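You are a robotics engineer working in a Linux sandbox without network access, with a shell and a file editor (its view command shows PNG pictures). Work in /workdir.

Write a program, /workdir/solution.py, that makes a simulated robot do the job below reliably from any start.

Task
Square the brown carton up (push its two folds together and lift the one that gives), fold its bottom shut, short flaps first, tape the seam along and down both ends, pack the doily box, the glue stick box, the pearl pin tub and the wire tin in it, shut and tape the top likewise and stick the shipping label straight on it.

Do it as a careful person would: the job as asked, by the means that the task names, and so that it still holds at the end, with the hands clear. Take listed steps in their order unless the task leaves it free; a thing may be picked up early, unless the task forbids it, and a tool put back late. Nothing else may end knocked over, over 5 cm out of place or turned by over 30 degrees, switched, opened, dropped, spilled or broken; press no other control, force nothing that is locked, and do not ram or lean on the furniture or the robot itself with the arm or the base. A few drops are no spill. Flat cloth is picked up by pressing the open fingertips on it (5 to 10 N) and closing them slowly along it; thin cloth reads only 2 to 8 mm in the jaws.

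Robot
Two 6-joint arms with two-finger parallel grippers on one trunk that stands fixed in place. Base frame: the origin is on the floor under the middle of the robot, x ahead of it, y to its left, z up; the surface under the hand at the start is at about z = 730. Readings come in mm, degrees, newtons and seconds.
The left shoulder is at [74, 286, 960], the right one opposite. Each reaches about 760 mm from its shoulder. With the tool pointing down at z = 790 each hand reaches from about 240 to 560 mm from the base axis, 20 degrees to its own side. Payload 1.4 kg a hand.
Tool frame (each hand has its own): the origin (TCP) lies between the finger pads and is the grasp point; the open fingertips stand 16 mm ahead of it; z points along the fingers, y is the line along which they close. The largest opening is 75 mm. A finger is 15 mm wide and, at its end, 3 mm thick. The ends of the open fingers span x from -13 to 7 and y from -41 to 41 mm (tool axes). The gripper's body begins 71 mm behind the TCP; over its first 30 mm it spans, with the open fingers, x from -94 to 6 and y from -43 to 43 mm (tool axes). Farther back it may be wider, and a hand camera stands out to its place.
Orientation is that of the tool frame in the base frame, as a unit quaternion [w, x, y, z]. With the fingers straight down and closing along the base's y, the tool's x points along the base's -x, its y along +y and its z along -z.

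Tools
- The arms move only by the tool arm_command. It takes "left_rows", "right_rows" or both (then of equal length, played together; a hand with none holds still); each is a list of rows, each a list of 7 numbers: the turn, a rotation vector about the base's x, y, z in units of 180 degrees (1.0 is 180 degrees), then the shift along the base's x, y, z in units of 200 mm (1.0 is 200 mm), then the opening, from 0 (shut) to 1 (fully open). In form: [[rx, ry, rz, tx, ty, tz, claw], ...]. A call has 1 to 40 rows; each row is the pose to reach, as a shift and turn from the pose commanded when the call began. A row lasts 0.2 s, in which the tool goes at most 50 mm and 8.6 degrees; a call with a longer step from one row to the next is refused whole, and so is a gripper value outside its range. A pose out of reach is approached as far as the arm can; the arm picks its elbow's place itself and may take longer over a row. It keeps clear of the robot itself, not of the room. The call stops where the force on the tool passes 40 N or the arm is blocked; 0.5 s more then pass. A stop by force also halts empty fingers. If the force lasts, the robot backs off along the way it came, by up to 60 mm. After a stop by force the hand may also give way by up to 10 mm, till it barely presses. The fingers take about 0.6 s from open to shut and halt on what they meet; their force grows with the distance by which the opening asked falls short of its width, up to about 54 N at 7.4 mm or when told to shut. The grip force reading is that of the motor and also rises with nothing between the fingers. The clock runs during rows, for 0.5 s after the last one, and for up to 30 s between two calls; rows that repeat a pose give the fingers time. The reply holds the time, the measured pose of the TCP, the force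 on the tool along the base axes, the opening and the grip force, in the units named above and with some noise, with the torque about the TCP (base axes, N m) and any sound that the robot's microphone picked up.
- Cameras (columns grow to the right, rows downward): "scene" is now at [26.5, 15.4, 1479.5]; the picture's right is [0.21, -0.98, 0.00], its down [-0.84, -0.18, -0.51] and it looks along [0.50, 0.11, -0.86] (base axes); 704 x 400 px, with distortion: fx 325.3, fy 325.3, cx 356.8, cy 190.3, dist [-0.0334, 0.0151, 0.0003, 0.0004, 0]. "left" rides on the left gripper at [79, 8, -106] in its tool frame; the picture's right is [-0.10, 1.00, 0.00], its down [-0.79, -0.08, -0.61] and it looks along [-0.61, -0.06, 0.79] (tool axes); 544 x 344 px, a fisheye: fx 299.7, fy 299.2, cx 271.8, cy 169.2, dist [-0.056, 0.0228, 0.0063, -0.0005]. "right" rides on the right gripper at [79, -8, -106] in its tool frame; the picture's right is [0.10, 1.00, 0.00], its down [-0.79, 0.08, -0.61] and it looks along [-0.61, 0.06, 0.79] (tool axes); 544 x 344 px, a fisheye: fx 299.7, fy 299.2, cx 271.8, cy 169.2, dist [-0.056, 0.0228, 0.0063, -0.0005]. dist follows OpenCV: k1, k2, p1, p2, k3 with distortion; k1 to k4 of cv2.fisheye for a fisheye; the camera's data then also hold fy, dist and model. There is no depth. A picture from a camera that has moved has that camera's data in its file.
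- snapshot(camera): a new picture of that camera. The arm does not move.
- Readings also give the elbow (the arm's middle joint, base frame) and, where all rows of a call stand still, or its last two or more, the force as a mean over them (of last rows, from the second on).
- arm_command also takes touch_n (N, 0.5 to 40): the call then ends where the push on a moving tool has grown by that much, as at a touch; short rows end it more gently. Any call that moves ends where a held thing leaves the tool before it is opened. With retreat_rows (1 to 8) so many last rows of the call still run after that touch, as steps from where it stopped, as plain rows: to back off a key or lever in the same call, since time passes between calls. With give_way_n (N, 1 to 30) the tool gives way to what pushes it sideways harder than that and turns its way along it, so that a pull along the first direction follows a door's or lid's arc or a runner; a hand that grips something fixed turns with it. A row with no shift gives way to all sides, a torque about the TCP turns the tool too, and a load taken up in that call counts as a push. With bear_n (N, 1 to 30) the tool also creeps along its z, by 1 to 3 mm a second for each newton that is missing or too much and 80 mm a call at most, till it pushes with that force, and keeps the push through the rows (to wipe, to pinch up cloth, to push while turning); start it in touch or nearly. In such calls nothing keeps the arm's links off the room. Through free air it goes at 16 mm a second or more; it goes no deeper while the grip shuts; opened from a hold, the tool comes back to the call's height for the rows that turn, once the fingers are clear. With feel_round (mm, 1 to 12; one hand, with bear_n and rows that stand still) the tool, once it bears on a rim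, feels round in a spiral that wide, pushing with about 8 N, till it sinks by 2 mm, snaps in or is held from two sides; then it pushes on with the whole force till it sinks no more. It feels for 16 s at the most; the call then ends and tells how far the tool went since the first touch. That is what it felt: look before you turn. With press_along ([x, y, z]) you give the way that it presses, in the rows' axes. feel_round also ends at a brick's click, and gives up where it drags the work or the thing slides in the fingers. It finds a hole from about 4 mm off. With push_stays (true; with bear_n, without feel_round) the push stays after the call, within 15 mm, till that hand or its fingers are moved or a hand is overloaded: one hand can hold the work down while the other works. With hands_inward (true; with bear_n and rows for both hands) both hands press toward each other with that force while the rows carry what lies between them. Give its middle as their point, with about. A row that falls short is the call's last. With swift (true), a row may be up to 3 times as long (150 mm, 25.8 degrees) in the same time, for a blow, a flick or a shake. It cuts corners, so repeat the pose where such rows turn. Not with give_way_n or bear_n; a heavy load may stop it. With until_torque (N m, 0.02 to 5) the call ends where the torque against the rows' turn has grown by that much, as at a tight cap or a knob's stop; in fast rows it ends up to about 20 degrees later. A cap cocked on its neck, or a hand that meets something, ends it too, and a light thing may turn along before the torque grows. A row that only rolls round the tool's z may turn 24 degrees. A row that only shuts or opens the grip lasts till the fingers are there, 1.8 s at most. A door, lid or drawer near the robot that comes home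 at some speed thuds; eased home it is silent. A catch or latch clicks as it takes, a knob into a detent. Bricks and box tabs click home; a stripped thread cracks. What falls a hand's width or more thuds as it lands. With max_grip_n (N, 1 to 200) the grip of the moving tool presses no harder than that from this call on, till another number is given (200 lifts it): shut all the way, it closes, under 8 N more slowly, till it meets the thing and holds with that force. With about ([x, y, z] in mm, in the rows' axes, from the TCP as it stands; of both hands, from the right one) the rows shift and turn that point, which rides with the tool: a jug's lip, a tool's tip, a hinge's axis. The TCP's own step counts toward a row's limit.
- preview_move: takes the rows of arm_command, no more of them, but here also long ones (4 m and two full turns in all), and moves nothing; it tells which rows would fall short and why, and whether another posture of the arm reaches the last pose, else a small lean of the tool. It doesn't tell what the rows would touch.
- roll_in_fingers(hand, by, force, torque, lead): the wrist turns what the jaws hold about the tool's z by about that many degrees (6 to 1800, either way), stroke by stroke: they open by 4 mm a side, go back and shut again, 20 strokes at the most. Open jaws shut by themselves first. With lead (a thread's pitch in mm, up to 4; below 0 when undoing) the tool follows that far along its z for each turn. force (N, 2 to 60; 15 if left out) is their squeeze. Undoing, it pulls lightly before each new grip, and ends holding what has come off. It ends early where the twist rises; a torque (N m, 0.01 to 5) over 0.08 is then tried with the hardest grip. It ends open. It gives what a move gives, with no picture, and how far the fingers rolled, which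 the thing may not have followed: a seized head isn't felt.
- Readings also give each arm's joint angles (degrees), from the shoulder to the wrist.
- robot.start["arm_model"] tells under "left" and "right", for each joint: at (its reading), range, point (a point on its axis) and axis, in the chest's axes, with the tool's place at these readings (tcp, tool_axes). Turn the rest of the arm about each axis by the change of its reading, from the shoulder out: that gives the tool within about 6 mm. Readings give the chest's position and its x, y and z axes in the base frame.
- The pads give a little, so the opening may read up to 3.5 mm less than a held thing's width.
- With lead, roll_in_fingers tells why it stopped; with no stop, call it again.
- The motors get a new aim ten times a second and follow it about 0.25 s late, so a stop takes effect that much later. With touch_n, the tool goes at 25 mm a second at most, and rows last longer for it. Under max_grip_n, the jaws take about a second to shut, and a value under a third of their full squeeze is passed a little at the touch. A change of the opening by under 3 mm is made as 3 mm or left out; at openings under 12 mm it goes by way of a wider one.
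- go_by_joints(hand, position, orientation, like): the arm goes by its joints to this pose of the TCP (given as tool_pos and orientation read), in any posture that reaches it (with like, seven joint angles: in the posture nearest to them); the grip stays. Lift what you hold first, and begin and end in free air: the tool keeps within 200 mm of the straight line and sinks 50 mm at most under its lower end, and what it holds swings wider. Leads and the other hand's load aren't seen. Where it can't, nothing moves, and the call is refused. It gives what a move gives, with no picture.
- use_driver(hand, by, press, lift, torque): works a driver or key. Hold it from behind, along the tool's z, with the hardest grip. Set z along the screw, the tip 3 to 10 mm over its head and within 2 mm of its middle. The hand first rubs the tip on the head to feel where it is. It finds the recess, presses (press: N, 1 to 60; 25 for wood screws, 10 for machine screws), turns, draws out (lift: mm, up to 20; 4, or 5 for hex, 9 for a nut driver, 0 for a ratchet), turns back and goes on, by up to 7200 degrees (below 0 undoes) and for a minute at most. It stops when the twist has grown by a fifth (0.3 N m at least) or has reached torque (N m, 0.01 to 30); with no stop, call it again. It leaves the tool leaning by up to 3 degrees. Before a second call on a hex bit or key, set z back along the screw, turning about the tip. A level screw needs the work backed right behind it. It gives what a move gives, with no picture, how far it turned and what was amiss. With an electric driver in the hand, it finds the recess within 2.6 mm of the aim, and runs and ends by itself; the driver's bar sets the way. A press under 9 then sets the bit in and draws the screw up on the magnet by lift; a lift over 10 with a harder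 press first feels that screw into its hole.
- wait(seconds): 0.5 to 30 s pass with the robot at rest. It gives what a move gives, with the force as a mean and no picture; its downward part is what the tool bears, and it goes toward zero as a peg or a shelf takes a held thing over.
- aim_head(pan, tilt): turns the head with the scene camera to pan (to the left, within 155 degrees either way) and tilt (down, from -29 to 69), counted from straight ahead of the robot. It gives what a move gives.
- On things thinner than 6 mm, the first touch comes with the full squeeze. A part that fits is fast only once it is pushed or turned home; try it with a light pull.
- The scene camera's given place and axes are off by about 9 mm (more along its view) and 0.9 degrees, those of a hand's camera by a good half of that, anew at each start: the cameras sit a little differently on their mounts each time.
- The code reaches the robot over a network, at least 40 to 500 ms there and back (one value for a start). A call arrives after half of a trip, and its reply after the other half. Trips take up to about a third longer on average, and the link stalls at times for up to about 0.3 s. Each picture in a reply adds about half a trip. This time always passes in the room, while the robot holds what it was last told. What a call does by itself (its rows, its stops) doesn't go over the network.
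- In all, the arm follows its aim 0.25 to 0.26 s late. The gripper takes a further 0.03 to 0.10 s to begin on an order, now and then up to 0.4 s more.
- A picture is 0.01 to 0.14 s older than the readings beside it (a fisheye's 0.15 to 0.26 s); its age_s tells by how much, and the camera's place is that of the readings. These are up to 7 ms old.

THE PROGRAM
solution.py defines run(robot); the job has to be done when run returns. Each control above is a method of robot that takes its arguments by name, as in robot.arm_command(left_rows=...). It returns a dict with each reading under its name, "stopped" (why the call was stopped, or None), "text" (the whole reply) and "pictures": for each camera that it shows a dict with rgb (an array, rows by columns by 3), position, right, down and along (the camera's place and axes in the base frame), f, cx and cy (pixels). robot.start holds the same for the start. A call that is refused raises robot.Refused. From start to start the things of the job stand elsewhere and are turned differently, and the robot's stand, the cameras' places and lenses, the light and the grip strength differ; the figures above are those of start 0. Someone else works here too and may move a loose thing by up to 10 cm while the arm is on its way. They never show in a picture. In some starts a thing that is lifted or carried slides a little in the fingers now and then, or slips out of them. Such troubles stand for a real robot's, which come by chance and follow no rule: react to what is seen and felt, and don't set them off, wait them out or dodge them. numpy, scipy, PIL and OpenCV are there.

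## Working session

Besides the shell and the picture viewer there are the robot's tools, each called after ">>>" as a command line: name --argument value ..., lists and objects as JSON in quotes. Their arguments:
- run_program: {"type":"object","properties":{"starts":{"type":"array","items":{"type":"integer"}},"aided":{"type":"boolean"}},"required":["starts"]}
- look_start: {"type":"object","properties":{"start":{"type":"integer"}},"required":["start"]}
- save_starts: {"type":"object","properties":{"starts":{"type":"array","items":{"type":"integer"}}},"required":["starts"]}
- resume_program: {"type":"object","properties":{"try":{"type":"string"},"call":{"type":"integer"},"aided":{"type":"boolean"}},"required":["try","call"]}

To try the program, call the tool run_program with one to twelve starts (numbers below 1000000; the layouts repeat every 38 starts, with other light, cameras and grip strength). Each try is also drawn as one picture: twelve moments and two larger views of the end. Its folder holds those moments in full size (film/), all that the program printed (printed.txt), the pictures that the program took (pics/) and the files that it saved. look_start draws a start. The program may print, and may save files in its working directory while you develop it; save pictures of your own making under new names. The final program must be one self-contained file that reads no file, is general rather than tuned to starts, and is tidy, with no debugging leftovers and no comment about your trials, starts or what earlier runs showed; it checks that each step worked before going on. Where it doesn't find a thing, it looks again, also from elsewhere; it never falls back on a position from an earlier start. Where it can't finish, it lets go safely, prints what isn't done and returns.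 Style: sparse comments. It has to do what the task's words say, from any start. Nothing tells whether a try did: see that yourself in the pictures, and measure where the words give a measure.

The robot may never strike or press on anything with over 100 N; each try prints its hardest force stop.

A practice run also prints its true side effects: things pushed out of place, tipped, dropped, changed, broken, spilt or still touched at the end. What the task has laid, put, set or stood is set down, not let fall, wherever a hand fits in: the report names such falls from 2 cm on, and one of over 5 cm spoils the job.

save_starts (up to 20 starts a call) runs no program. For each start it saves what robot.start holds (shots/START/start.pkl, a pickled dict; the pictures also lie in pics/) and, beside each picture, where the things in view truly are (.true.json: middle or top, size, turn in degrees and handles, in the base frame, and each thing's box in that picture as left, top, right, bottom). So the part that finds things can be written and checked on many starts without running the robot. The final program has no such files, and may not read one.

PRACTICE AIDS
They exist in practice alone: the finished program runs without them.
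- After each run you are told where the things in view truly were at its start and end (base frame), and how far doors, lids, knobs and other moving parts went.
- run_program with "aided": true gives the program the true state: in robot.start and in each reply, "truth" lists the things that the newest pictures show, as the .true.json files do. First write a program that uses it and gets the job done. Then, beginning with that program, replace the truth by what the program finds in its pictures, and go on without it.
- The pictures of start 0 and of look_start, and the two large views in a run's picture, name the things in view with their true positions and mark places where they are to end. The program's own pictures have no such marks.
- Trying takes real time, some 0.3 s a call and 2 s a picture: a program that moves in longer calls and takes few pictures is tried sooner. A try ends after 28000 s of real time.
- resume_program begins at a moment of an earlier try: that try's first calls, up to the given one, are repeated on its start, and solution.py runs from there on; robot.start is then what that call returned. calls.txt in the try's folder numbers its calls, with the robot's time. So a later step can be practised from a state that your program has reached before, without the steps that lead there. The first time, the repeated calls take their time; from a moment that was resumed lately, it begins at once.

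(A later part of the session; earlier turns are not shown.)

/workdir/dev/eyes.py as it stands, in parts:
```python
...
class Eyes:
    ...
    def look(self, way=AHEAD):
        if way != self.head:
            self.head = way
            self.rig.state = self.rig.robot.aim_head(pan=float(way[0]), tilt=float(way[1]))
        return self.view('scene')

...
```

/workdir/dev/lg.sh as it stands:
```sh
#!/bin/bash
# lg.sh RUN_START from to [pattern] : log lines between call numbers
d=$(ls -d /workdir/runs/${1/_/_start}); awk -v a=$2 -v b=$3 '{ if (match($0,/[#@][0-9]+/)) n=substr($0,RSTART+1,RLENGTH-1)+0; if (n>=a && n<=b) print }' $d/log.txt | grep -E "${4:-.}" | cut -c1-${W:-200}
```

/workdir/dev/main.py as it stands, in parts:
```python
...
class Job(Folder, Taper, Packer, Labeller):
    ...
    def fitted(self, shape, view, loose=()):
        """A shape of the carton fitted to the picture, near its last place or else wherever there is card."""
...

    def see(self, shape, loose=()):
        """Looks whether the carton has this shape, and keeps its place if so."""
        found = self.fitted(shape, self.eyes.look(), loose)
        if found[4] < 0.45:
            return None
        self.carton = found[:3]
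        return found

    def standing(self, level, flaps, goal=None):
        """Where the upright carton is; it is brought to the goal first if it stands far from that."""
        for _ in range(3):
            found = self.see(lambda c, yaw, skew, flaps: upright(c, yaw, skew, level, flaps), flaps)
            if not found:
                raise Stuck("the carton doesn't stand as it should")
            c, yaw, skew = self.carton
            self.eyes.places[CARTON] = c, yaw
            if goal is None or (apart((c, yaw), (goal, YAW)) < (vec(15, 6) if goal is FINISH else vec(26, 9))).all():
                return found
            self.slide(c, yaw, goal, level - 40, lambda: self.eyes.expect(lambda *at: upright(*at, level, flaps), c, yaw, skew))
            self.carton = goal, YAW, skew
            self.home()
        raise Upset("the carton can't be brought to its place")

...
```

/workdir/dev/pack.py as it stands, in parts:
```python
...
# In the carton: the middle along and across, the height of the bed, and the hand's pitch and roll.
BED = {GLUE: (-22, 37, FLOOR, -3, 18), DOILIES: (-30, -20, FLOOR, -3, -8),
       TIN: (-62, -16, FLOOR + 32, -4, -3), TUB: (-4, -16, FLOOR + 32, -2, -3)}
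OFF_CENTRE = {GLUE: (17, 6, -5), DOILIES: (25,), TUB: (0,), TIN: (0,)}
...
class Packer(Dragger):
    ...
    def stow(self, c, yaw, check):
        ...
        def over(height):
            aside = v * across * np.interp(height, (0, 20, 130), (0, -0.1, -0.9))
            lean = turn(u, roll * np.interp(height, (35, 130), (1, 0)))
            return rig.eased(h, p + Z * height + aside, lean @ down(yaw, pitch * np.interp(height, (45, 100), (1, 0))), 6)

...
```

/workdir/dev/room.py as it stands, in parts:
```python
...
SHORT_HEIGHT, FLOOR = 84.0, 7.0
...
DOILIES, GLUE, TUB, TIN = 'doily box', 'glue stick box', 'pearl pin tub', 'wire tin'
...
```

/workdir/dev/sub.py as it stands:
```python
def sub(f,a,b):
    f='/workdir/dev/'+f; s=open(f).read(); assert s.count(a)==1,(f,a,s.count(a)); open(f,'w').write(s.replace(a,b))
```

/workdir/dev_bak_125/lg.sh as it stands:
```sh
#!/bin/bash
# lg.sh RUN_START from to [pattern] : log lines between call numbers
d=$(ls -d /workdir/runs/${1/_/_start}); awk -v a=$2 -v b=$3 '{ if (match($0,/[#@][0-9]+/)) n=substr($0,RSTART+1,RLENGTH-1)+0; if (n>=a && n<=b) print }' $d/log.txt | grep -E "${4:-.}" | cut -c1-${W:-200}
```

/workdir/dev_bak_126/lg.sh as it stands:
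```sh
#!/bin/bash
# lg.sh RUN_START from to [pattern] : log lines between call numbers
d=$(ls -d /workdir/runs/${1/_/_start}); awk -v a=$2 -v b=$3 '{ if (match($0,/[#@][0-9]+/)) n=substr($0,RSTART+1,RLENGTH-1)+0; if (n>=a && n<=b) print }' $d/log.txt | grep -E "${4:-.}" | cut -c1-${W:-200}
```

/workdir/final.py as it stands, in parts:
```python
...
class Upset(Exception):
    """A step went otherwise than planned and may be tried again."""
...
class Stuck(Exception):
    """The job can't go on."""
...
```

```bash
cd /workdir/dev; W=210 ./lg.sh 132_4028 413 430; cat eyes.py
```

```text
  #413 withdraw:40<attempt:18  L [ 287.1  408.1 1004.3] F[-0.1  0.1 -0.3] o73.5 R [ 269.5 -438.2 1000. ] F[-1.3  1.4 -2.4] o74.5   
@416 carton [461.9 -42.6] -48.9 skew 90.8 [ 4. 13. 39.  4.] agree 0.55 err [7.1 5.6] 1.1 -1.4 | c[508, 0, 777] y-50 t90 bbf=90 fbf=90 lbf=90 ltf=60 lw=88 rbf=90 rtf=63 0.2s
@416 carton [461.9 -42.5] -48.9 skew 90.8 [ 4. 13. 39.  4.] agree 0.55 err [7.1 5.7] 1.1 -1.5 | c[508, 0, 777] y-50 t90 bbf=90 fbf=90 lbf=90 ltf=60 lw=88 rbf=90 rtf=63 0.2s
@416 carton [ 564.6 -508.8] -34.0 skew 148.8 [0.  4.8 2.  5.5] agree 0.00 err [ 109.7 -460.6] 16.0 56.6 | c[508, 0, 777] y-50 t90 bbf=90 fbf=90 lbf=90 ltf=60 lw=88 rbf=90 rtf=63 0.3s
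  #417 go:322<carry:328  L [370.1  53.4 968.6] F[2.2 0.  0.9] o0.0 R [ 546.4 -158.7  958.8] F[-1.3 -0.2 -1.1] o0.0   
@418 expect [-1.5  0.   0.1] c[508, 0, 777] y-50 t90 bbf=90 fbf=90 lbf=90 ltf=60 lw=88 rbf=90 rtf=63
  #419 go:322<carry:330  L [374.1  50.9 797.1] F[-0.8  1.4  1.9] o0.0 R [ 543.4 -150.5  794.2] F[ 2.6 -1.8  2.7] o0.0   
  #420 go:322<carry:331  L [389.7  34.9 801.1] F[-7.7  8.6 -0.7] o0.0 R [ 526.3 -134.3  791. ] F[ 7.9 -7.  -1.6] o0.0   
  #421 go:322<carry:332  L [359.3  20.3 802. ] F[-4.2  6.1  0.7] o0.0 R [ 507.6 -139.5  790.7] F[ 7.7 -4.3 -1.2] o0.0   
  #422 go:322<carry:333  L [338.9  34.8 798.9] F[ 1.5 -1.2 -1.3] o0.0 R [ 525.  -156.3  790.6] F[ 0.3  0.7 -0.3] o0.0   
  #423 go:322<carry:334  L [337.2  38.3 969.4] F[-0.5 -0.1 -1.9] o0.0 R [ 531.9 -163.6  958.9] F[ 0.1  0.2 -1.1] o0.0   
  #424 standing:78<shut_flaps:147  L [ 283.5  403.8 1001.7] F[-1.9 -0.2 -2.6] o0.0 R [ 269.8 -435.5  994.7] F[ 0.7 -0.8  1.4] o0.0   
@427 carton [437.1 -51.7] -46.5 skew 87.6 [ 3.2  3.2 -2.   3. ] agree 0.39 err [2.7 8.1] -0.5 -4.6 | c[484, -8, 777] y-46 t90 bbf=90 fbf=90 lbf=90 ltf=60 lw=88 rbf=90 rtf=63 0.2s
@427 carton [435.7 -52.2] -46.1 skew 87.5 [ 2.5  3.2 -1.   2. ] agree 0.38 err [1.3 7.6] -0.1 -4.7 | c[484, -8, 777] y-46 t90 bbf=90 fbf=90 lbf=90 ltf=60 lw=88 rbf=90 rtf=63 0.2s
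@427 carton [ 559.8 -508.6] -32.8 skew 145.0 [ 0.   9.   0.  10.5] agree 0.00 err [ 125.5 -448.8] 13.2 52.8 | c[484, -8, 777] y-46 t90 bbf=90 fbf=90 lbf=90 ltf=60 lw=88 rbf=90 rtf=63 0.2s
!! #427 Stuck the carton doesn't stand as it should standing:71<shut_flaps:147
STUCK in 11 folding the top shut c[484, -8, 777] y-46 t90 bbf=90 fbf=90 lbf=90 ltf=60 lw=88 rbf=90 rtf=63 | doily -24,-16,23 y0 t3 | glue -15,43,18 y1 t0 | pearl 21,-16,60 y-87 t89 | wire -55,-13,54 y-32 t3
from shapes import *

AHEAD = (0, 60)
HIDDEN = 190  # up to this x the robot's own plate hides the table from the head
ARM_SPREAD = vec(1.2, 0.6, 1, 3, 2, 2, 9, 9, 4, 0.5, 0.5, 1)
LENS_SPREAD = {'scene': vec(9, 9, 12, 0.9, 0.9, 0.9), 'left': vec(5, 5, 6, 0.5, 0.5, 0.5), 'right': vec(5, 5, 6, 0.5, 0.5, 0.5)}
POSTURES = {
    'left': ((350, 140, 890, 20, -25, -40), (260, -90, 870, 10, 10, -45), (250, -90, 950, -5, 5, -20),
             (300, 90, 850, -60, 30, 0), (370, -120, 850, -80, 50, -10), (380, 140, 870, -80, 25, -15),
             (410, 30, 870, -85, -20, 40), (380, 20, 860, -65, 55, 30)),
    'right': ((360, -110, 850, 35, 55, 25), (330, -210, 880, 30, 10, 25), (260, 150, 920, -45, 35, 45),
              (280, 20, 920, -20, -15, 40), (250, -30, 970, -40, -15, 5), (285, -230, 940, -45, 15, 45),
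              (400, -50, 860, -30, 50, 0), (330, -240, 940, 40, 0, -45))}
LEAST_WORTH = {GUN: 0.5, UPTURNED_GUN: 0.38, DOILIES: 0.42, GLUE: 0.42, TUB: 0.52, TIN: 0.55}
OPEN, SPRUNG, SHUT = (0, 0, 0, 0), (90, 90, 50, 50), (90, 90, 90, 90)


def place(x):
    return vec(x[0], x[1], TABLE), float(x[2])


def apart(a, b, period=360):
    """Between two places: the distance and the turn."""
    return vec(np.linalg.norm((a[0] - b[0])[:2]), abs(wrap(a[1] - b[1], period)))


class Eyes:
    def __init__(self, rig):
        self.rig = rig
        self.head = None
        self.tints = {}
        self.places, self.lies, self.doubted = {}, {}, {}
        self.bare = self.extent = np.ones(GRID.shape[:2], bool)
        self.backdrop = False  # where the head's usual picture is brown without the carton

    def view(self, name):
        cam = self.rig.snap(name)
        if name not in self.tints:
            self.tints[name] = table_tint([cam])
        return View(cam, self.tints[name], self.backdrop if name == 'scene' and self.head == AHEAD else False)

    def look(self, way=AHEAD):
        if way != self.head:
            self.head = way
            self.rig.state = self.rig.robot.aim_head(pan=float(way[0]), tilt=float(way[1]))
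        return self.view('scene')

    def on_table(self, points):
        beyond = cv2.distanceTransform((~self.extent).astype(np.uint8), cv2.DIST_L2, 5) * CELL
        near = beyond[cells(np.maximum(points, (HIDDEN, -999, 0)))] < 25
        return near & (np.abs(points[..., :2] - (520, -40)) < (430, 680)).all(-1)

    def blocks(self, *but):
        return np.vstack([prisms(self.lies.get(name, name), *at) for name, at in self.places.items() if name not in but])

    def map_table(self, view):
        """Finds where the table is bare and how far it extends."""
        bare = (view.plan(view.table) > 0.5) & (GRID[..., 0] > HIDDEN)
        bare = cv2.morphologyEx(bare.astype(np.uint8), cv2.MORPH_OPEN, np.ones((3, 3)))
        _, patch = cv2.connectedComponents(bare)
        middle = np.bincount(patch[(np.abs(GRID[..., :2] - (450, -50)) < (170, 350)).all(2) & (bare > 0)])
        self.bare = np.isin(patch, np.flatnonzero(middle > 150))
        hull = cv2.convexHull(cv2.findNonZero(self.bare.astype(np.uint8)))
        self.extent = cv2.fillConvexPoly(np.zeros_like(bare), hull, 1) > 0
        glare = self.extent & (view.plan(view.light >= 245) > 0.5)
        self.bare = cv2.morphologyEx((self.bare | glare).astype(np.uint8), cv2.MORPH_CLOSE, np.ones((3, 3))) > 0

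    def find_poster(self, view):
        """The largest pale patch on the table; its long near edge is the poster's foot."""
        brown = cv2.dilate((view.share('card') > 0.3).astype(np.uint8), np.ones((3, 3)))
        own = cv2.convexHull(view.cam.project(footprint(prisms(FLAT, *self.places[FLAT]) + (0, 0, 0, 50, 50, 0, 0))).astype(np.int32))
        self.backdrop = cv2.fillConvexPoly(brown, own, 0) > 0
        pale = view.plan((view.light > 0.8 * view.level) & ~view.table & (np.linalg.norm(view.tint, axis=2) < 0.36)) > 0.5
        pale = cv2.morphologyEx((pale & (room_in(self.extent) > 8)).astype(np.uint8), cv2.MORPH_OPEN, np.ones((3, 3)))
        count, patch, stats, _ = cv2.connectedComponentsWithStats(pale)
        if count > 1 and stats[1:, 4].max() * CELL ** 2 > 15000:
            pts = GRID[patch == 1 + stats[1:, 4].argmax()]
            depth = {yaw: pts @ heading(yaw) - np.percentile(pts @ heading(yaw), 1) for yaw in range(-55, 56)}
            yaw = max(depth, key=lambda yaw: np.sum(np.abs(depth[yaw]) < 8))
            u, v = axes(yaw)
            foot = pts[np.abs(depth[yaw] - 6) < 10]
            self.places[POSTER] = u * (foot @ u).min() + v * ((foot @ v).min() + (foot @ v).max()) / 2 + Z * TABLE, yaw

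    def note(self, view, name):
        """Looks for a thing in a picture and keeps its place and the way it lies."""
        def allowed(points):  # the gun's hub looks like the tub's lid
            on_gun = name == TUB and GUN in self.places and gaps(points, prisms(self.lies[GUN], *self.places[GUN])) < -10
            return self.on_table(points) & np.logical_not(on_gun)

        best = 0.0
        for lie in (name, *FALLEN.get(name, ())):
            worth, x = view.locate(lie, allowed)
            if best < 0.25 and worth - LEAST_WORTH.get(lie, 0.62) > best:
                best, self.places[name], self.lies[name] = worth - LEAST_WORTH.get(lie, 0.62), place(x), lie
        return best > 0

    def survey(self, names):
        view = self.look()
        self.map_table(view)
        for name in names:
            if name == POSTER:
                self.find_poster(view)
            elif not self.note(view, name):
                self.find(name)

    def find(self, name):
        """With the head first, then with the hands' cameras from above."""
        for way in (AHEAD, (30, 55), (-30, 55)):
            if self.note(self.look(way), name):
                return self.places[name]
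        for h, side in (('left', 1), ('right', -1))[::1 if name in (DOILIES, GLUE, LABEL) else -1]:
            for x, y, yaw, pitch in ((230, 330, 0, -12), (330, 230, 90, 0), (260, 60, -10, -8), (400, 200, 0, 0)):
                self.rig.follow({h: [(*self.rig.eased(h, vec(x, y * side, 985), down(yaw * side, pitch), 4), 75)]}, step=45)
                if found := self.note(self.view(h), name):
                    break
            self.rig.home(h)
            if found:
                return self.places[name]
        raise Stuck(f"the {name} can't be found")

    def confirm(self, h, name, trust=0.6):
        """Checks with a hand's camera that a thing is still at its place, and corrects that a little."""
        view = self.view(h)
        c, yaw = self.places[name]
        x = view.refine(self.lies[name], [vec(*c[:2], yaw)])
        right, wrong, area = view.cover(placed(self.lies[name], x)[:2 if name == LABEL else None])
        shift, turned = apart(place(x), (c, yaw))
        if right < 0.12 * area or wrong > (0.3 if self.lies[name] == name else 0.6) * right or shift > 16 or turned > 10:
            before, self.doubted[name] = self.doubted.get(name), (c, yaw)
            if before and max(apart(before, (c, yaw), 180)) < 6:  # the head has since seen it there again
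                return c, yaw
            raise Upset(f'the {name} has moved')
        self.places[name] = place(vec(*c[:2], yaw) * (1 - trust) + x * trust)
        return self.places[name]

    def calibrate(self):
        """Pictures of the flat carton from many postures tell where the hands and cameras truly are."""
        rig = self.rig
        c, yaw = self.find(FLAT)
        cams = [self.look(way).cam for way in ((-25, 55), (20, 66), AHEAD)]
        shift = np.clip(c + 70 * heading(yaw) - (380, -80, TABLE), (-5, -70, 0), (50, 60, 0))
        for h in HANDS:
            own = []
            for posture in POSTURES[h]:
                with suppress(Short):
                    rig.move(h, *rig.eased(h, posture[:3] + shift, down(*posture[3:]), 4), 75, step=45, spin=8)
                own.append(rig.snap(h))
            rig.home(h)
            self.tints[h] = table_tint(own)
            cams += [View(cam, self.tints[h]).cam for cam in own]
        if max(apart(self.find(FLAT), (c, yaw))) > 4:
            raise Upset('the carton has moved')
        self.solve(cams, c, yaw)

    def solve(self, cams, c, yaw):
        rig = self.rig
        names = ('scene', *HANDS)
        spread = np.concatenate([vec(30, 30, 10), *(LENS_SPREAD[n] for n in names), ARM_SPREAD, ARM_SPREAD])

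        def split(x):
            return dict(zip(names, x[3:21].reshape(3, 6))), dict(zip(HANDS, x[21:].reshape(2, 12)))

        def model(x):
            lens, arm = split(x)
            return (lying(c + vec(*x[:2], 0), yaw + x[2], 2.1),
                    [rig.viewpoint(cam, lens[cam.name], arm.get(cam.name)) for cam in cams])

        x, share = fit(cams, model, np.zeros(45), lambda x: x / spread, (80, 55, 35, 20, 12, 6, 3, 3))
        if share < 0.25:
            raise Upset("the pictures of the carton don't agree")
        rig.lens_error, arm = split(x)
        for h in HANDS:
            rig.kin[h].error = arm[h]
            rig.aim[h] = rig.kin[h].true(*rig.order[h])
        return x, share

    def carton(self, shape, guesses, loose=(), view=None):
        """Fits shape(c, yaw, skew, further values) to the head's picture.

        guesses: (c, yaw, skew) to begin from; loose: the further values as they are expected.
        Returns c, yaw, skew, these values and how well the outline agrees (0 to 1).
        """
        view = view or self.look()

        def model(x):
            return [('card', corners(shape(*place(x), x[3], *([x[4:]] if len(loose) else []))))]

        def cost(x):
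            return np.sum((x[4:] - loose) ** 2) / 60 + 50 * max(0, 2 - x[3])

        starts = [vec(*c[:2], yaw, skew, *loose) for c, yaw, skew in guesses]
        x = view.match(model, starts, (8, 8, 5, 6) + (0,) * len(loose), cost)
        if len(loose):
            x = view.match(model, [x], (2, 2, 1, 2) + (8,) * len(loose), cost)
        pts = model(x)[0][1]
        right, wrong, area = view.inside('card', pts)
        middle = pts.mean(0)
        spill = view.inside('card', middle + (pts - middle) * 1.15)[0] - right
        there = right > 0.25 * area and self.on_table(middle)
        return *place(x), x[3], x[4:], 1 - (wrong + spill) / (0.2 * area) if there else 0.0

    def expect(self, shape, c, yaw, skew, slack=12):
        """Checks, with the hands already near, that the carton is still at its place."""
        view = self.look()
        x = view.match(lambda x: [('card', corners(shape(*place(x), skew)))], [vec(*c[:2], yaw)], (6, 6, 3),
                       lambda x: 2 * np.hypot(*(x[:2] - c[:2])) + 2 * abs(x[2] - yaw))
        if (apart(place(x), (c, yaw)) > vec(slack, slack / 1.5)).any():
            raise Upset('the carton has moved')
        return x
```

```bash
cd /workdir/dev; cat shapes.py
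```

```text
from vision import *
from scipy.ndimage import binary_fill_holes, map_coordinates

CELL = 4.0
PALE = 0.3  # paper and walls are less brown than this
GRID = np.stack(np.meshgrid(np.arange(60, 960, CELL), np.arange(-720, 640, CELL), [TABLE], indexing='ij'), -1)[:, :, 0]


def block(x, y, length, width, low, high):
    edge = np.linspace(-0.5, 0.5, 5)
    ring = [(a, b) for a in edge for b in edge if max(abs(a), abs(b)) == 0.5]
    return np.array([(x + a * length, y + b * width, z) for a, b in ring for z in (low, high)])


def drum(x, y, radius, low, high):
    return np.array([vec(x, y, z) + heading(a) * radius for a in range(0, 360, 15) for z in (low, high)])


# The convex coloured parts of each thing, in its own frame.
PARTS = {DOILIES: [('pink', block(0, 0, 105, 54, 0, 32))], GLUE: [('purple', block(0, 0, 108, 40, 0, 22))],
         TUB: [('teal', drum(0, 0, 26, 27, 35))], TIN: [('yellow', drum(0, 0, 25.5, 0, 26))],
         GUN: [('teal', drum(36.5, 10, 36.5, 55, 55)), ('teal', block(-90, -17, 127, 20, 11, 47))],
         UPTURNED_GUN: [('teal', np.minimum(drum(36.5, -10, 34, 54, 54), (99, -20, 99))), ('teal', block(-95, 17, 117, 19, 8, 42))],
         LABEL: [('white', block(0, 0, 76, 114, 75, 75))] * 2 + [('black', block(0, 26, 110, 108, 75, 75))],
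         FLAT: [('card', block(70, 0, 347, 232, 0, 7))]}


def placed(name, x):
    T, at = turn(Z, x[2]).T, vec(x[0], x[1], TABLE)
    return [(colour, at + pts @ T) for colour, pts in PARTS[name]]


def climb(score, x, steps, finest):
    x, scale = np.array(x, float), 1.0
    best = score(x)
    while scale > finest:
        moved = False
        for step in np.diag(steps)[np.flatnonzero(steps)] * scale:
            for sign in (1, -1):
                while (value := score(x + sign * step)) > best + 1e-3:
                    x, best, moved = x + sign * step, value, True
        scale /= 1 if moved else 2
    return x


def table_tint(cams):
    """The colour of the bare table in one camera's pictures."""
    tints = []
    for cam in cams:
        px = np.stack(np.meshgrid(*(np.arange(0, n, 3) for n in cam.rgb.shape[1::-1])), -1)
        tint = chroma(cv2.blur(cam.rgb, (3, 3)))[::3, ::3]
        good = (cam.rays(px)[..., 2] < -0.2) & (np.abs(cam.on_plane(px, TABLE)[..., :2] - (450, -50)) < (220, 400)).all(2)
        tints.append(tint[good & (cam.rgb[::3, ::3].mean(2) > 85) & (np.abs(tint).max(2) < 0.3)])
    tint = np.vstack(tints)
    warmth = tint[:, 0] - tint[:, 1]
    return np.median(tint[warmth < np.percentile(warmth, 10) + 0.08], 0)


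def bluish(warmth, plain):
    """The plain pixels that are as cool as the table; the light's colour may drift across the picture."""
    terms = np.stack([np.ones(warmth.shape), *np.meshgrid(*(np.linspace(-1, 1, n) for n in warmth.shape[::-1]))], -1)
    mask = plain & (warmth < 0.12)
    for _ in range(4):
        some = mask[::4, ::4]
        known = terms[::4, ::4][some]
        drift = np.linalg.solve(known.T @ known + 5 * np.eye(3), known.T @ warmth[::4, ::4][some])
        mask = plain & (warmth < np.clip(terms @ drift + 0.075, 0.12, 0.26))
    return mask


def cells(points):
    """The map's row and column of each point."""
    index = np.rint((points[..., :2] - GRID[0, 0, :2]) / CELL).astype(int)
    return tuple(np.moveaxis(np.clip(index, 0, np.array(GRID.shape[:2]) - 1), -1, 0))


def room_in(mask):
    """For each cell of a map, how far it lies inside the mask."""
    return cv2.distanceTransform(np.pad(mask, 1).astype(np.uint8), cv2.DIST_L2, 5)[1:-1, 1:-1] * CELL


class View:
    """The colours in a picture, counted from the table's, for laying outlines over them."""

    def __init__(self, cam, reference, backdrop=False):
        self.cam, self.backdrop = cam, backdrop
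        self.tint = (chroma(cam.rgb) - reference).astype(np.float32)
        self.light = cam.rgb.mean(2, dtype=np.float32)
        soft = cv2.blur(self.tint, (3, 3))
        warmth, plain = soft[..., 0] - soft[..., 1], (np.linalg.norm(soft, axis=2) < 0.2) & (self.light > 70)
        cool = plain & (warmth < 0.12)
        self.level = float(np.median(self.light[cool])) if cool.sum() > 500 else 180.0
        self.table = (cool & (self.light > self.level / 2) | bluish(warmth, plain & (self.light > 0.72 * self.level))) & (self.light < 249)
        self.dark = (self.light < self.level * 0.55) & (np.linalg.norm(soft, axis=2) < 0.36)
        self.shares, self.sums = {}, {}
        cam.warmth = (self.tint[..., 0] - self.tint[..., 1]) / 0.78

    def share(self, colour):
        """How much of each pixel has this colour; print on it counts with it."""
        if colour not in self.shares:
            if colour in ('white', 'black'):
                share = np.clip((self.light / self.level - 0.6) / 0.5, 0, 1) * (np.linalg.norm(self.tint, axis=2) < 0.4)
                share = 1 - share if colour == 'black' else share * ~self.table
            else:
                value, floor = self.measure(colour)
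                pale = PALE if colour == 'card' else 0.0
                peak, low = (f(cv2.blur(value, (2, 2)), np.ones((5, 5))) for f in (cv2.dilate, cv2.erode))
                low = np.minimum(low, pale)
                share = np.clip((value - low) / (np.maximum(peak, floor) - low) * 1.5 - 0.25, 0, 1) * (peak > pale * 1.2)
            if colour != 'black':
                solid = (share > 0.5).astype(np.uint8)
                solid = solid if colour == 'white' else cv2.morphologyEx(solid, cv2.MORPH_CLOSE, np.ones((3, 3)))
                solid = solid if colour == 'white' else binary_fill_holes(solid).astype(np.uint8)
                share = np.maximum(share, cv2.erode(solid, np.ones((3, 3))))
            self.shares[colour] = share.astype(np.float32)
        return self.shares[colour]

    def measure(self, colour):
        """A value that is high on this colour, and the least that a clear patch of it has."""
        red, blue = self.tint[..., 0], self.tint[..., 1]
        lit = np.clip(self.light / 25 - 1, 0, 1)
        if colour == 'teal':
            glossy = np.minimum(-red - blue, 0.3) * (red < -0.03) * (self.light > 0.6 * self.level)
            return np.maximum(-red * lit, glossy), 0.3
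        if colour == 'paper':
            return np.clip(0.62 - red + blue, 0, 0.3) * ~self.dark * (self.light > 0.8 * self.level), 0.3
        magenta = np.maximum(0.8 * red + 0.6 * blue, 0) * lit
        warm = np.maximum(0.5 * red - 0.87 * blue, 0) * lit
        weight = (magenta if colour in ('pink', 'purple') else warm) ** 4
        core = cv2.blur(self.tint * weight[..., None], (5, 5)) / (cv2.blur(weight, (5, 5)) + 1e-9)[..., None]
        if colour in ('pink', 'purple'):
            hue = np.degrees(np.arctan2(core[..., 1] + 0.1, core[..., 0] - 0.08))
            low, high = (-8, 33) if colour == 'pink' else (33, 80)
            return magenta * (low < hue) * (hue < high) * ~(self.dark & (colour == 'pink')), 0.2
        hue, strength = np.degrees(np.arctan2(core[..., 1], core[..., 0])), np.linalg.norm(core, axis=2)
        yellow = (-95 < hue) & (hue < -68) & (strength > 0.5)
        if colour == 'yellow':
            return warm * yellow, 0.6
        brown = warm * (-85 < hue) * (hue < -38) * ~yellow * ~self.dark
        return (np.maximum(brown - 0.55, 0), 0.22) if colour == 'tape' else (np.minimum(brown, 0.5), 0.46)

    def inside(self, colour, pts):
        """Within the outline of a convex body: pixels of that colour, pixels that are surely not, and all."""
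        if colour not in self.sums:
            share = self.share(colour)
            bare = cv2.dilate(self.table.astype(np.uint8), np.ones((5, 5))) > 0
            against = (1 - share) * np.where(bare | (colour in ('white', 'black')), 1, np.where(self.dark, 0.05, 0.3))
            telling = np.logical_not(self.backdrop) if colour == 'card' else 1
            self.sums[colour] = [np.cumsum(np.pad(a * telling, 1), 1) for a in (share, against)]
        hull = cv2.convexHull(self.cam.project(pts).astype(np.float32))[:, 0].astype(float)
        hull = np.vstack([hull, hull[:1]])
        along = np.r_[0, np.cumsum(np.linalg.norm(np.diff(hull, axis=0), axis=1))]
        at = np.union1d(along, np.linspace(0, along[-1], int(min(along[-1] / 1.5, 600)) + 2))
        x, y = (np.interp(at, along, hull[:, k]) for k in (0, 1))
        dy, x, y = np.diff(y), (x[1:] + x[:-1]) / 2, (y[1:] + y[:-1]) / 2
        return vec(*(map_coordinates(a, [y + 1, x + 0.5], order=1, mode='nearest') @ dy for a in self.sums[colour]), x @ dy)

    def cover(self, parts):
        return sum(self.inside(colour, pts) for colour, pts in parts)

    def match(self, model, starts, steps, cost=lambda x: 0.0):
        """The x that puts the parts model(x) best on their colours."""
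        def score(x):
            right, wrong, _ = self.cover(model(x))
            return right - wrong - cost(x)

        rough = [climb(score, x, steps, 0.4) for x in sorted(starts, key=score)[-6:]]
        return climb(score, max(rough, key=score), np.array(steps) / 4, 0.1)

    def blobs(self, colour, height, least=25):
        """The patches of a colour: their place at this height and their pixel count."""
        count, _, stats, middles = cv2.connectedComponentsWithStats((self.share(colour) > 0.5).astype(np.uint8))
        return [(self.cam.on_plane(middles[k], TABLE + height), stats[k, 4]) for k in range(1, count)
                if stats[k, 4] >= least and self.cam.rays(middles[k])[2] < -0.1]

    def plan(self, picture, height=0.0):
        """The picture as a map of the plane at this height."""
        px = self.cam.project(GRID + Z * height).astype(np.float32)
        ahead = (GRID + Z * height - self.cam.p) @ self.cam.R[:, 2] > 30
        return cv2.remap(picture.astype(np.float32), px[..., 0], px[..., 1], cv2.INTER_LINEAR) * ahead

    def label_starts(self, allowed):
        """Where a white patch of the label's size has black on three sides."""
        white = self.plan(self.share('white'), 75)
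        near = GRID[:45, :45] - GRID[22, 22] + Z * TABLE
        best = []
        for yaw in range(-180, 0, 10):
            feeder, label = (gaps(near, part[None]) for part in prisms(LABEL, 0 * Z, yaw))
            paper, rim = label < -2, (label > 4) & (feeder < -4)
            fit = cv2.filter2D(white, -1, paper / paper.sum() - rim / rim.sum()) * allowed(GRID)
            best.append((fit.max(), *GRID.reshape(-1, 3)[fit.argmax(), :2], yaw))
        return [max(best)[1:]]

    def worth(self, name, x):
        """From 0 to 1: how well the picture shows the thing at this place."""
        parts = placed(name, x)
        right, wrong, area = self.cover(parts[:1] if name == LABEL else parts)
        if name == LABEL:
            black, _, top = self.inside(*parts[2])
            return right / area * min(1, black / top / 0.36)
        return (right + (area - right - wrong) / 4) / area

    def refine(self, name, starts):
        return self.match(lambda x: placed(name, x), starts, (6, 6, 0 if name in ROUND else 6))

    def locate(self, name, allowed):
        """The likeliest place (x, y, yaw) of a thing on the table, after its worth."""
        if name == LABEL:
            x = self.refine(name, self.label_starts(allowed))
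            return self.worth(name, x), x
        colour, pts = PARTS[name][0]
        middle = pts.mean(0)
        turns = (0,) if name in ROUND else range(0, 360, 8) if name in (GUN, UPTURNED_GUN) else range(-160, 0, 45)
        found = [(0.0, np.zeros(3))]
        for at, count in self.blobs(colour, middle[2]):
            starts = [vec(*(at - turn(Z, yaw) @ middle)[:2], yaw) for yaw in turns]
            if allowed(at) and 0.25 < count / self.inside(*placed(name, starts[0])[0])[2] < 1.9:
                x = self.refine(name, starts)
                explained = min(1, self.inside(*placed(name, x)[0])[0] / count * 1.15)
                found.append((self.worth(name, x) * explained ** 2, x))
        worth, x = max(found, key=lambda f: f[0])
        if name == FLAT and wrap(x[2]) > 0:
            x = x + vec(*(heading(x[2]) * WIDTH)[:2], 180)
        return worth, vec(*x[:2], wrap(x[2]))
```

```bash
cd /workdir/dev; python3 - <<'E'
from sub import sub
sub('pack.py', """BED = {GLUE: (-22, 37, FLOOR, -3, 18), DOILIES: (-30, -20, FLOOR, -3, -8),
       TIN: (-62, -16, FLOOR + 32, -4, -3), TUB: (-4, -16, FLOOR + 32, -2, -3)}""",
"""BED = {GLUE: (-24, 37, FLOOR, -3, 18), DOILIES: (-32, -20, FLOOR, -3, -8),
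       TIN: (-66, -16, FLOOR + 32, -4, -3), TUB: (-11, -16, FLOOR + 32, -2, -3)}""")
sub('pack.py', """            aside = v * across * np.interp(height, (0, 20, 130), (0, -0.1, -0.9))
""", """            aside = v * across * np.interp(height, (0, 20, 130), (0, -0.1, -0.9))
            aside -= u * np.dot(p - c, u) * np.interp(height, (0, 60), (0, 0.12))
""")
sub('main.py', """    def see(self, shape, loose=()):
        \"\"\"Looks whether the carton has this shape, and keeps its place if so.\"\"\"
        found = self.fitted(shape, self.eyes.look(), loose)
        if found[4] < 0.45:""", """    def see(self, shape, loose=()):
        \"\"\"Looks whether the carton has this shape, and keeps its place if so.\"\"\"
        found = self.fitted(shape, self.eyes.look(), loose)
        if found[4] < (0.3 if self.snagged or self.half_shut else 0.45):""")
sub('main.py', """            if not found:
                raise Stuck("the carton doesn't stand as it should")""", """            if not found:
                raise Upset("the carton doesn't stand as it should")""")
E
cd ../runs; grep -h "^!!.*held thing left" 1[0-3]?_start*/log.txt | grep -oE "[a-z_]+:[0-9]+<[a-z_<>]+" | sed -E 's/:[0-9]+//' | sort | uniq -c | sort -rn; ls -d 1[0-3]?_start* | wc -l; cat ../dev/vision.py
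```

```text
      6 stow<pack
      4 tape<tape_seam
      4 take_gun<tape_seam
      3 take_gun<park
      3 set_down<relocate
      2 take_gun<return_gun
      2 take<relocate
      1 take<pack
      1 park_gun<tape_seam
      1 lay_gun<park_gun
      1 carry_gun<park
110
from room import *


def carton(centre, R, skew=90.0, upper=(0, 0, 0, 0), lower=(0, 0, 0, 0)):
    """The panels as (middle, half sides). R: length, width, tube axis; flaps: left, right, near, far."""
    u, v, w = R.T
    side = tilted(u, v, skew)
    out = tilted(u, v, skew - 90)
    walls = ((-u * LENGTH / 2, -out, side, WIDTH, SHORT_HEIGHT), (u * LENGTH / 2, out, side, WIDTH, SHORT_HEIGHT),
             (-side * WIDTH / 2, -v, u, LENGTH, HEIGHT), (side * WIDTH / 2, v, u, LENGTH, HEIGHT))
    panels = []
    for k, (at, normal, along, length, height) in enumerate(walls):
        middle = centre + at + normal * BOARD / 2
        panels.append([middle, along * (length / 2 + 0.7), w * (height / 2 + 2.5), normal * BOARD / 2])
        for end, angles in ((w, upper), (-w, lower)):
            d = tilted(end, -normal, angles[k])
            panels.append([middle + end * height / 2 + d * (FLAP + 2.5) / 2, along * (length / 2 - 2.8),
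                           d * (FLAP - 2.5) / 2, tilted(normal, end, angles[k]) * BOARD / 2])
    return np.array(panels)


def lying(c, yaw, skew):
    """The tube on its front wall, whose middle is at c."""
    u, v = axes(yaw)
    return carton(c + Z * BOARD + tilted(u, Z, skew) * WIDTH / 2, np.column_stack([u, Z, -v]), skew)


def upright(c, yaw, skew, level, flaps):
    """The carton with its upper hinges at this level."""
    lower = [0 if level == TALL else 90] * 4
    return carton(c + Z * (level - HEIGHT / 2), turn(Z, yaw), skew, flaps, lower)


def tipped(c, yaw, skew):
    """The carton on a long wall, with its shut end away from the robot."""
    u, v = axes(yaw)
    return carton(c + Z * (WIDTH / 2 + BOARD), np.column_stack([u, Z, -v]), skew, lower=[90] * 4)


def corners(panels):
    signs = np.array([(1, a, b, c) for a in (-1, 1) for b in (-1, 1) for c in (-1, 1)])
    return (signs @ panels).reshape(-1, 3)


def chroma(rgb):
    level = np.log(np.asarray(rgb, np.float32) + 6)
    return np.stack([level[..., 0] - level[..., 1], level[..., 2] - level[..., 1]], -1)


def hits(solids, origin, rays):
    """Distance along each ray to each box (inf for a miss)."""
    inverse = np.linalg.inv(solids[:, 1:])
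    o = np.einsum('kj,kji->ki', origin - solids[:, 0], inverse)
    d = np.einsum('nj,kji->nki', rays, inverse) + 1e-12
    a, b = (-1 - o) / d, (1 - o) / d
    enter, leave = np.minimum(a, b).max(2), np.maximum(a, b).min(2)
    return np.where((enter < leave) & (enter > 0), enter, np.inf)


def outline(cam, solids, spacing):
    """Points on the outline of the boxes: their box, place on it, pixel and outward normal."""
    index, local, along = [], [], []
    for k, solid in enumerate(solids):
        for axis in range(3):
            count = int(2 * np.linalg.norm(solid[1 + axis]) / spacing)
            for a, b in ((-1, -1), (-1, 1), (1, -1), (1, 1)):
                for t in (np.arange(count) + 0.5) / max(count, 1) * 2 - 1:
                    index.append(k)
                    local.append([1, *np.roll([t, a, b], axis)])
                    along.append(unit(solid[1 + axis]))
    index, local = np.array(index), np.array(local)
    pts = np.einsum('ni,nij->nj', local, solids[index])
    px = cam.project(pts)
    tangent = cam.project(pts + np.array(along)) - px
    normal = tangent[:, ::-1] * [1, -1] / (np.linalg.norm(tangent, axis=1)[:, None] + 1e-9)
    size = vec(*cam.rgb.shape[1::-1])
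    seen = ((pts - cam.p) @ cam.R[:, 2] > 30) & (px > 4).all(1) & (px < size - 5).all(1)
    index, local, px, normal = index[seen], local[seen], px[seen], normal[seen]
    if not len(px):
        return index, local, px, normal
    free = {s: np.all([np.isinf(hits(solids, cam.p, cam.rays(px + normal * s * d))).all(1) for d in (0.05, 3)], 0) for s in (1, -1)}
    keep = free[1] ^ free[-1]
    return index[keep], local[keep], px[keep], (normal * np.where(free[1], 1, -1)[:, None])[keep]


def find_edges(cam, px, normal, reach):
    """How far along each normal the thing's colour gives way to the table's, and whether it does."""
    d = np.arange(-reach - 4, reach + 4.01, 0.5)
    at = (px[:, None] + normal[:, None] * d[:, None]).astype(np.float32)
    f = cv2.remap(cam.warmth, at[..., 0], at[..., 1], cv2.INTER_LINEAR, borderValue=0.5)
    total = np.cumsum(np.clip(f, -0.1, 1.1), 1)
    n = f.shape[1] - 16
    inside, outside = (total[:, 5:5 + n] - total[:, 0:n]) / 5, (total[:, 15:15 + n] - total[:, 10:10 + n]) / 5
    score = np.where((inside > 0.68) & (outside < 0.28), inside - outside + 1 - 0.3 * np.abs(d[8:-8]) / reach, 0)
    best = score.argmax(1)
    rows = np.arange(len(px))
    window = f[rows[:, None], best[:, None] + np.arange(1, 16)]
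    hi, lo = inside[rows, best][:, None], outside[rows, best][:, None]
    share = np.clip((window - lo) / np.maximum(hi - lo, 0.1), 0, 1)
    return d[best + 8] + (share.sum(1) - 7.5) * 0.5, score[rows, best] > 0


def fit(cams, model, x, prior, reaches=(24, 12, 6, 3, 3), spacing=8.0):
    """model(x) gives the boxes and each camera's pose; prior(x) further residuals. Returns x and the share of good edges."""
    x = np.array(x, float)

    def place(x):
        solids, poses = model(x)
        for cam, (p, R) in zip(cams, poses):
            cam.p, cam.R = p, R
        return solids

    for reach in reaches:
        solids, marks, count = place(x), [], 0
        for cam in cams:
            index, local, px, normal = outline(cam, solids, spacing)
            count += len(px)
            if len(px):
                d, ok = find_edges(cam, px, normal, reach)
                marks.append((cam, index[ok], local[ok], (px + normal * d[:, None])[ok], normal[ok]))

        def residual(x):
            solids = place(x)
            return np.concatenate([((cam.project(np.einsum('ni,nij->nj', local, solids[index])) - px) * normal).sum(1)
                                   for cam, index, local, px, normal in marks] + [prior(x)])

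        r = residual(x)
        n = len(r) - len(prior(x))
        J = np.column_stack([(residual(x + 0.01 * e) - r) / 0.01 for e in np.eye(len(x))])
        step = np.zeros(len(x))
        for scale in np.geomspace(reach, max(0.6, reach / 6), 6):
            w = np.ones(len(r))
            w[:n] = 0.25 / (1 + ((r + J @ step)[:n] / scale) ** 2) ** 2
            step = -np.linalg.solve(J.T @ (J * w[:, None]) + 1e-9 * np.eye(len(x)), J.T @ (r * w))
        x += step
    r = residual(x)[:n]
    fit.last = marks, r, np.linalg.inv(J.T @ (J * w[:, None]) + 1e-9 * np.eye(len(x)))
    return x, np.sum(np.abs(r) < 1.5) / max(count, 1)
```

```bash
cd /workdir/runs; for f in 1[0-3]?_start*/log.txt; do grep -E -q "^!!.*held thing left.*(stow|set_down|take):" $f && { echo "$f $(tail -1 $f | cut -c1-60)"; grep -E -A14 "^!!.*held thing left.*(stow|set_down|take):" $f | grep -E "^!!|locate|packed" | cut -c1-40,118-200 | head -3;  grep -E -B1 "^!!.*held thing left.*(stow|set_down|take):" $f | grep "^  #" | cut -c1-100; }; done 2>/dev/null | head -70; sed -n 1,259p ../dev/dbg.py | grep -n "def \|^class "
```

```text
101_start13/log.txt STUCK in 8 packing the doily box c[408, 38, 777] y-46 t90 bb
!! #302 Upset stopped in row 7 (left hanstow:149<pack:212
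@312 locate doily box worth 0.97 [318.9 
@313 locate doily box worth 0.97 [319.5 
  #302 stow:149<pack:212  L [319.7 228.9 955.7] F[-1.4  0.6 -1. ] o44.2  stopped in row 7 (left hand
101_start6/log.txt STUCK in 8 packing the doily box c[420, 39, 777] y-48 t90 bb
!! #308 Upset stopped in row 1 (left hanstow:149<pack:212
@318 locate doily box worth 0.98 [249.8 
@319 locate doily box worth 0.98 [249.9 
  #308 stow:149<pack:212  L [267.3 199.4 793.5] F[-0.2  0.4 -2.9] o39.4  stopped in row 1 (left hand
105_start6/log.txt == 9 packing the wire tin call 344 t690 | c[421, 40, 777] y-
!! #321 Upset stopped in row 3 (left hantake:58<pack:232
@327 locate doily box worth 0.98 [260.9 
  #321 take:58<pack:232  L [277.1 197.3 786. ] F[-0.1 -0.3 -0.7] o46.0  stopped in row 3 (left hand)
117_start34/log.txt == done call 569 t1035 c[476, -14, 777] y-50 t90 bbf=90 btf=
!! #204 Upset stopped in row 6 (right ha set_down:120<relocate:139
@210 locate tape gun worth 0.86 [ 413.5 
@210 locate upturned tape gun worth 0.21
  #204 set_down:120<relocate:139  R [ 583.2 -260.1  847.5] F[-0.2 -1.1 -0.6] o38.1  stopped in row 6
126_start4004/log.txt == done call 597 t1019 c[479, -14, 777] y-52 t90 bbf=90 btf=
!! #403 Upset stopped in row 7 (right ha stow:172<pack:235
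@410 locate wire tin worth 0.90 [ 479.1 
  #403 stow:172<pack:235  R [ 502.  -467.   957.3] F[ 1.2 -0.7  0.9] o23.0  stopped in row 7 (right 
126_start4009/log.txt == done call 582 t1060 c[467, -11, 777] y-51 t90 bbf=90 btf=
!! #320 Upset stopped in row 1 (left hanstow:172<pack:235
@327 locate glue stick box worth 0.91 [3
@328 locate glue stick box worth 0.91 [3
  #320 stow:172<pack:235  L [319.3 238.  785.5] F[-0.4  0.5 -1.4] o24.8  stopped in row 1 (left hand
128_start4012/log.txt == done call 563 t997 c[473, -2, 777] y-52 t90 bbf=90 btf=90
!! #88 Upset stopped in row 3 (left handake:71<relocate:138
@95 locate doily box worth 0.96 [494.7 1
@95 locate glue stick box worth 0.94 [33
  #88 take:71<relocate:138  L [510.9 103.6 789. ] F[ 2.8 -0.7 -1.1] o23.0  stopped in row 3 (left ha
128_start4019/log.txt STUCK in 7 packing the glue stick box c[409, 51, 777] y-45 t
!! #186 Upset stopped in row 3 (left hantake:71<relocate:138
@192 locate tape gun worth 0.84 [ 406.4 
@192 locate upturned tape gun worth 0.20
  #186 take:71<relocate:138  L [234.6 394.5 773. ] F[-0.1 -0.3  0.5] o30.7  stopped in row 3 (left h
130_start4019/log.txt STUCK in 7 packing the glue stick box c[407, 52, 777] y-45 t
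!! #245 Upset stopped in row 5 (right ha set_down:121<relocate:140
@251 locate tape gun worth 0.85 [ 404.9 
@251 locate upturned tape gun worth 0.21
  #245 set_down:121<relocate:140  R [ 603.3 -273.2  829.1] F[-0.8  1.  -1.7] o34.6  stopped in row 5
131_start4019/log.txt == 8 packing the doily box call 544 t1020 | c[410, 51, 777] 
!! #519 Upset stopped in row 1 (left hanstow:175<pack:235
@526 locate glue stick box worth 0.88 [3
  #519 stow:175<pack:235  L [312.  411.1 785. ] F[-1.   0.  -0.1] o21.4  stopped in row 1 (left hand
132_start4027/log.txt == done call 561 t995 c[474, -12, 777] y-54 t90 bbf=90 btf=9
!! #185 Upset stopped in row 1 (right ha set_down:121<relocate:140
@191 locate tape gun worth 0.85 [ 508.5 
@191 locate upturned tape gun worth 0.04
  #185 set_down:121<relocate:140  R [ 755.4 -397.2  791.2] F[ 3.8  0.1 -0.3] o31.2  stopped in row 1
132_start4034/log.txt == done call 563 t1216 c[478, -19, 777] y-52 t90 bbf=90 btf=
!! #347 Upset stopped in row 6 (right ha stow:175<pack:235
@354 locate wire tin worth 0.88 [ 415.1 
  #347 stow:175<pack:235  R [ 462.5 -313.2  944.7] F[-3.1 -0.5 -0.3] o30.2  stopped in row 6 (right 
5:class Halt(Exception): pass
7:def log(*a,show=False):
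10:def where():
13:class Spy:
15:    def __init__(s, robot):
18:    def _t(s,r):
21:    def __getattr__(s,name):
23:        def g(**k):
42:def load_cam(path):
45:def rectify(cam,z,x0,x1,y0,y1,s=2.0,grid=50):
58:def tile(ims,c):
63:def carton_state(T):
69:def true_carton(T):
77:def offline_kin(s=2):
80:def hand_points(jaws=75):
89:def plate_clear(p,R,jaws=75):
92:def arm_spheres(kin,p,R,jaws):
103:def arm_gap(K,left,right,hold=None):
111:def watch(spy):
113:    def wrap_(cls,name,after):
115:        def g(s,*a,**k):
122:    def err(name,at):
129:    def checked(s,tracks,*a,**k):
137:    def snap(s,a,cam,dt): VIEWS[spy.n]=dict(name=cam.name,p=cam.p,R=cam.R,truth={k:v for k,v in spy.truth.items() if k in spy.fresh},where=where(),hands={h:(*s.pose(h),s.opening(h)) for h in HANDS})
141:    def carton_(s,a,r,dt):
152:        def init(s,*a,cls=cls): Exception.__init__(s,*a); log(f'!! #{spy.n} {cls.__name__}',*[str(x)[:110] for x in a],where(),show=True)
154:def state_line(spy):
162:def save(job,spy,name):
165:def begin(robot,ck=None):
174:def finish():
176:def debug_run(robot,ck=None,last=99,brief=False,upset=0,before=None):
194:def run_dir(run): return sorted(glob.glob(f'/workdir/runs/{run}_*' if '_' not in run else f'/workdir/runs/{run.replace("_","_start")}'))[-1]
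195:def old_cam(run,n):
200:def old_job(run,k=None):
203:def old_view(run,n):
208:class DryRobot:
211:class DryRig(Rig):
212:    def __init__(s,start=2,verbose=1):
214:    def pose(s,h): return s.aim[h]
215:    def force(s,h): return Z*0
216:    def opening(s,h): return s.jaws[h]
217:    def wait(s,t): pass
218:    def home(s,*hands):
220:    def play(s,tracks,**o):
229:class DryEyes(Eyes):
230:    def expect(s,*a,**k): pass
231:    def confirm(s,h,name,trust=0): return s.places[name]
232:def dry(start=2,verbose=1,press=False):
237:def spy_gun(pictures=True):
240:    def f(s,paths,*a,**k):
252:def draw_plan(view,blocks=(),masks=(),x0=150,x1=850,y0=-650,y1=550,s=0.8):
```

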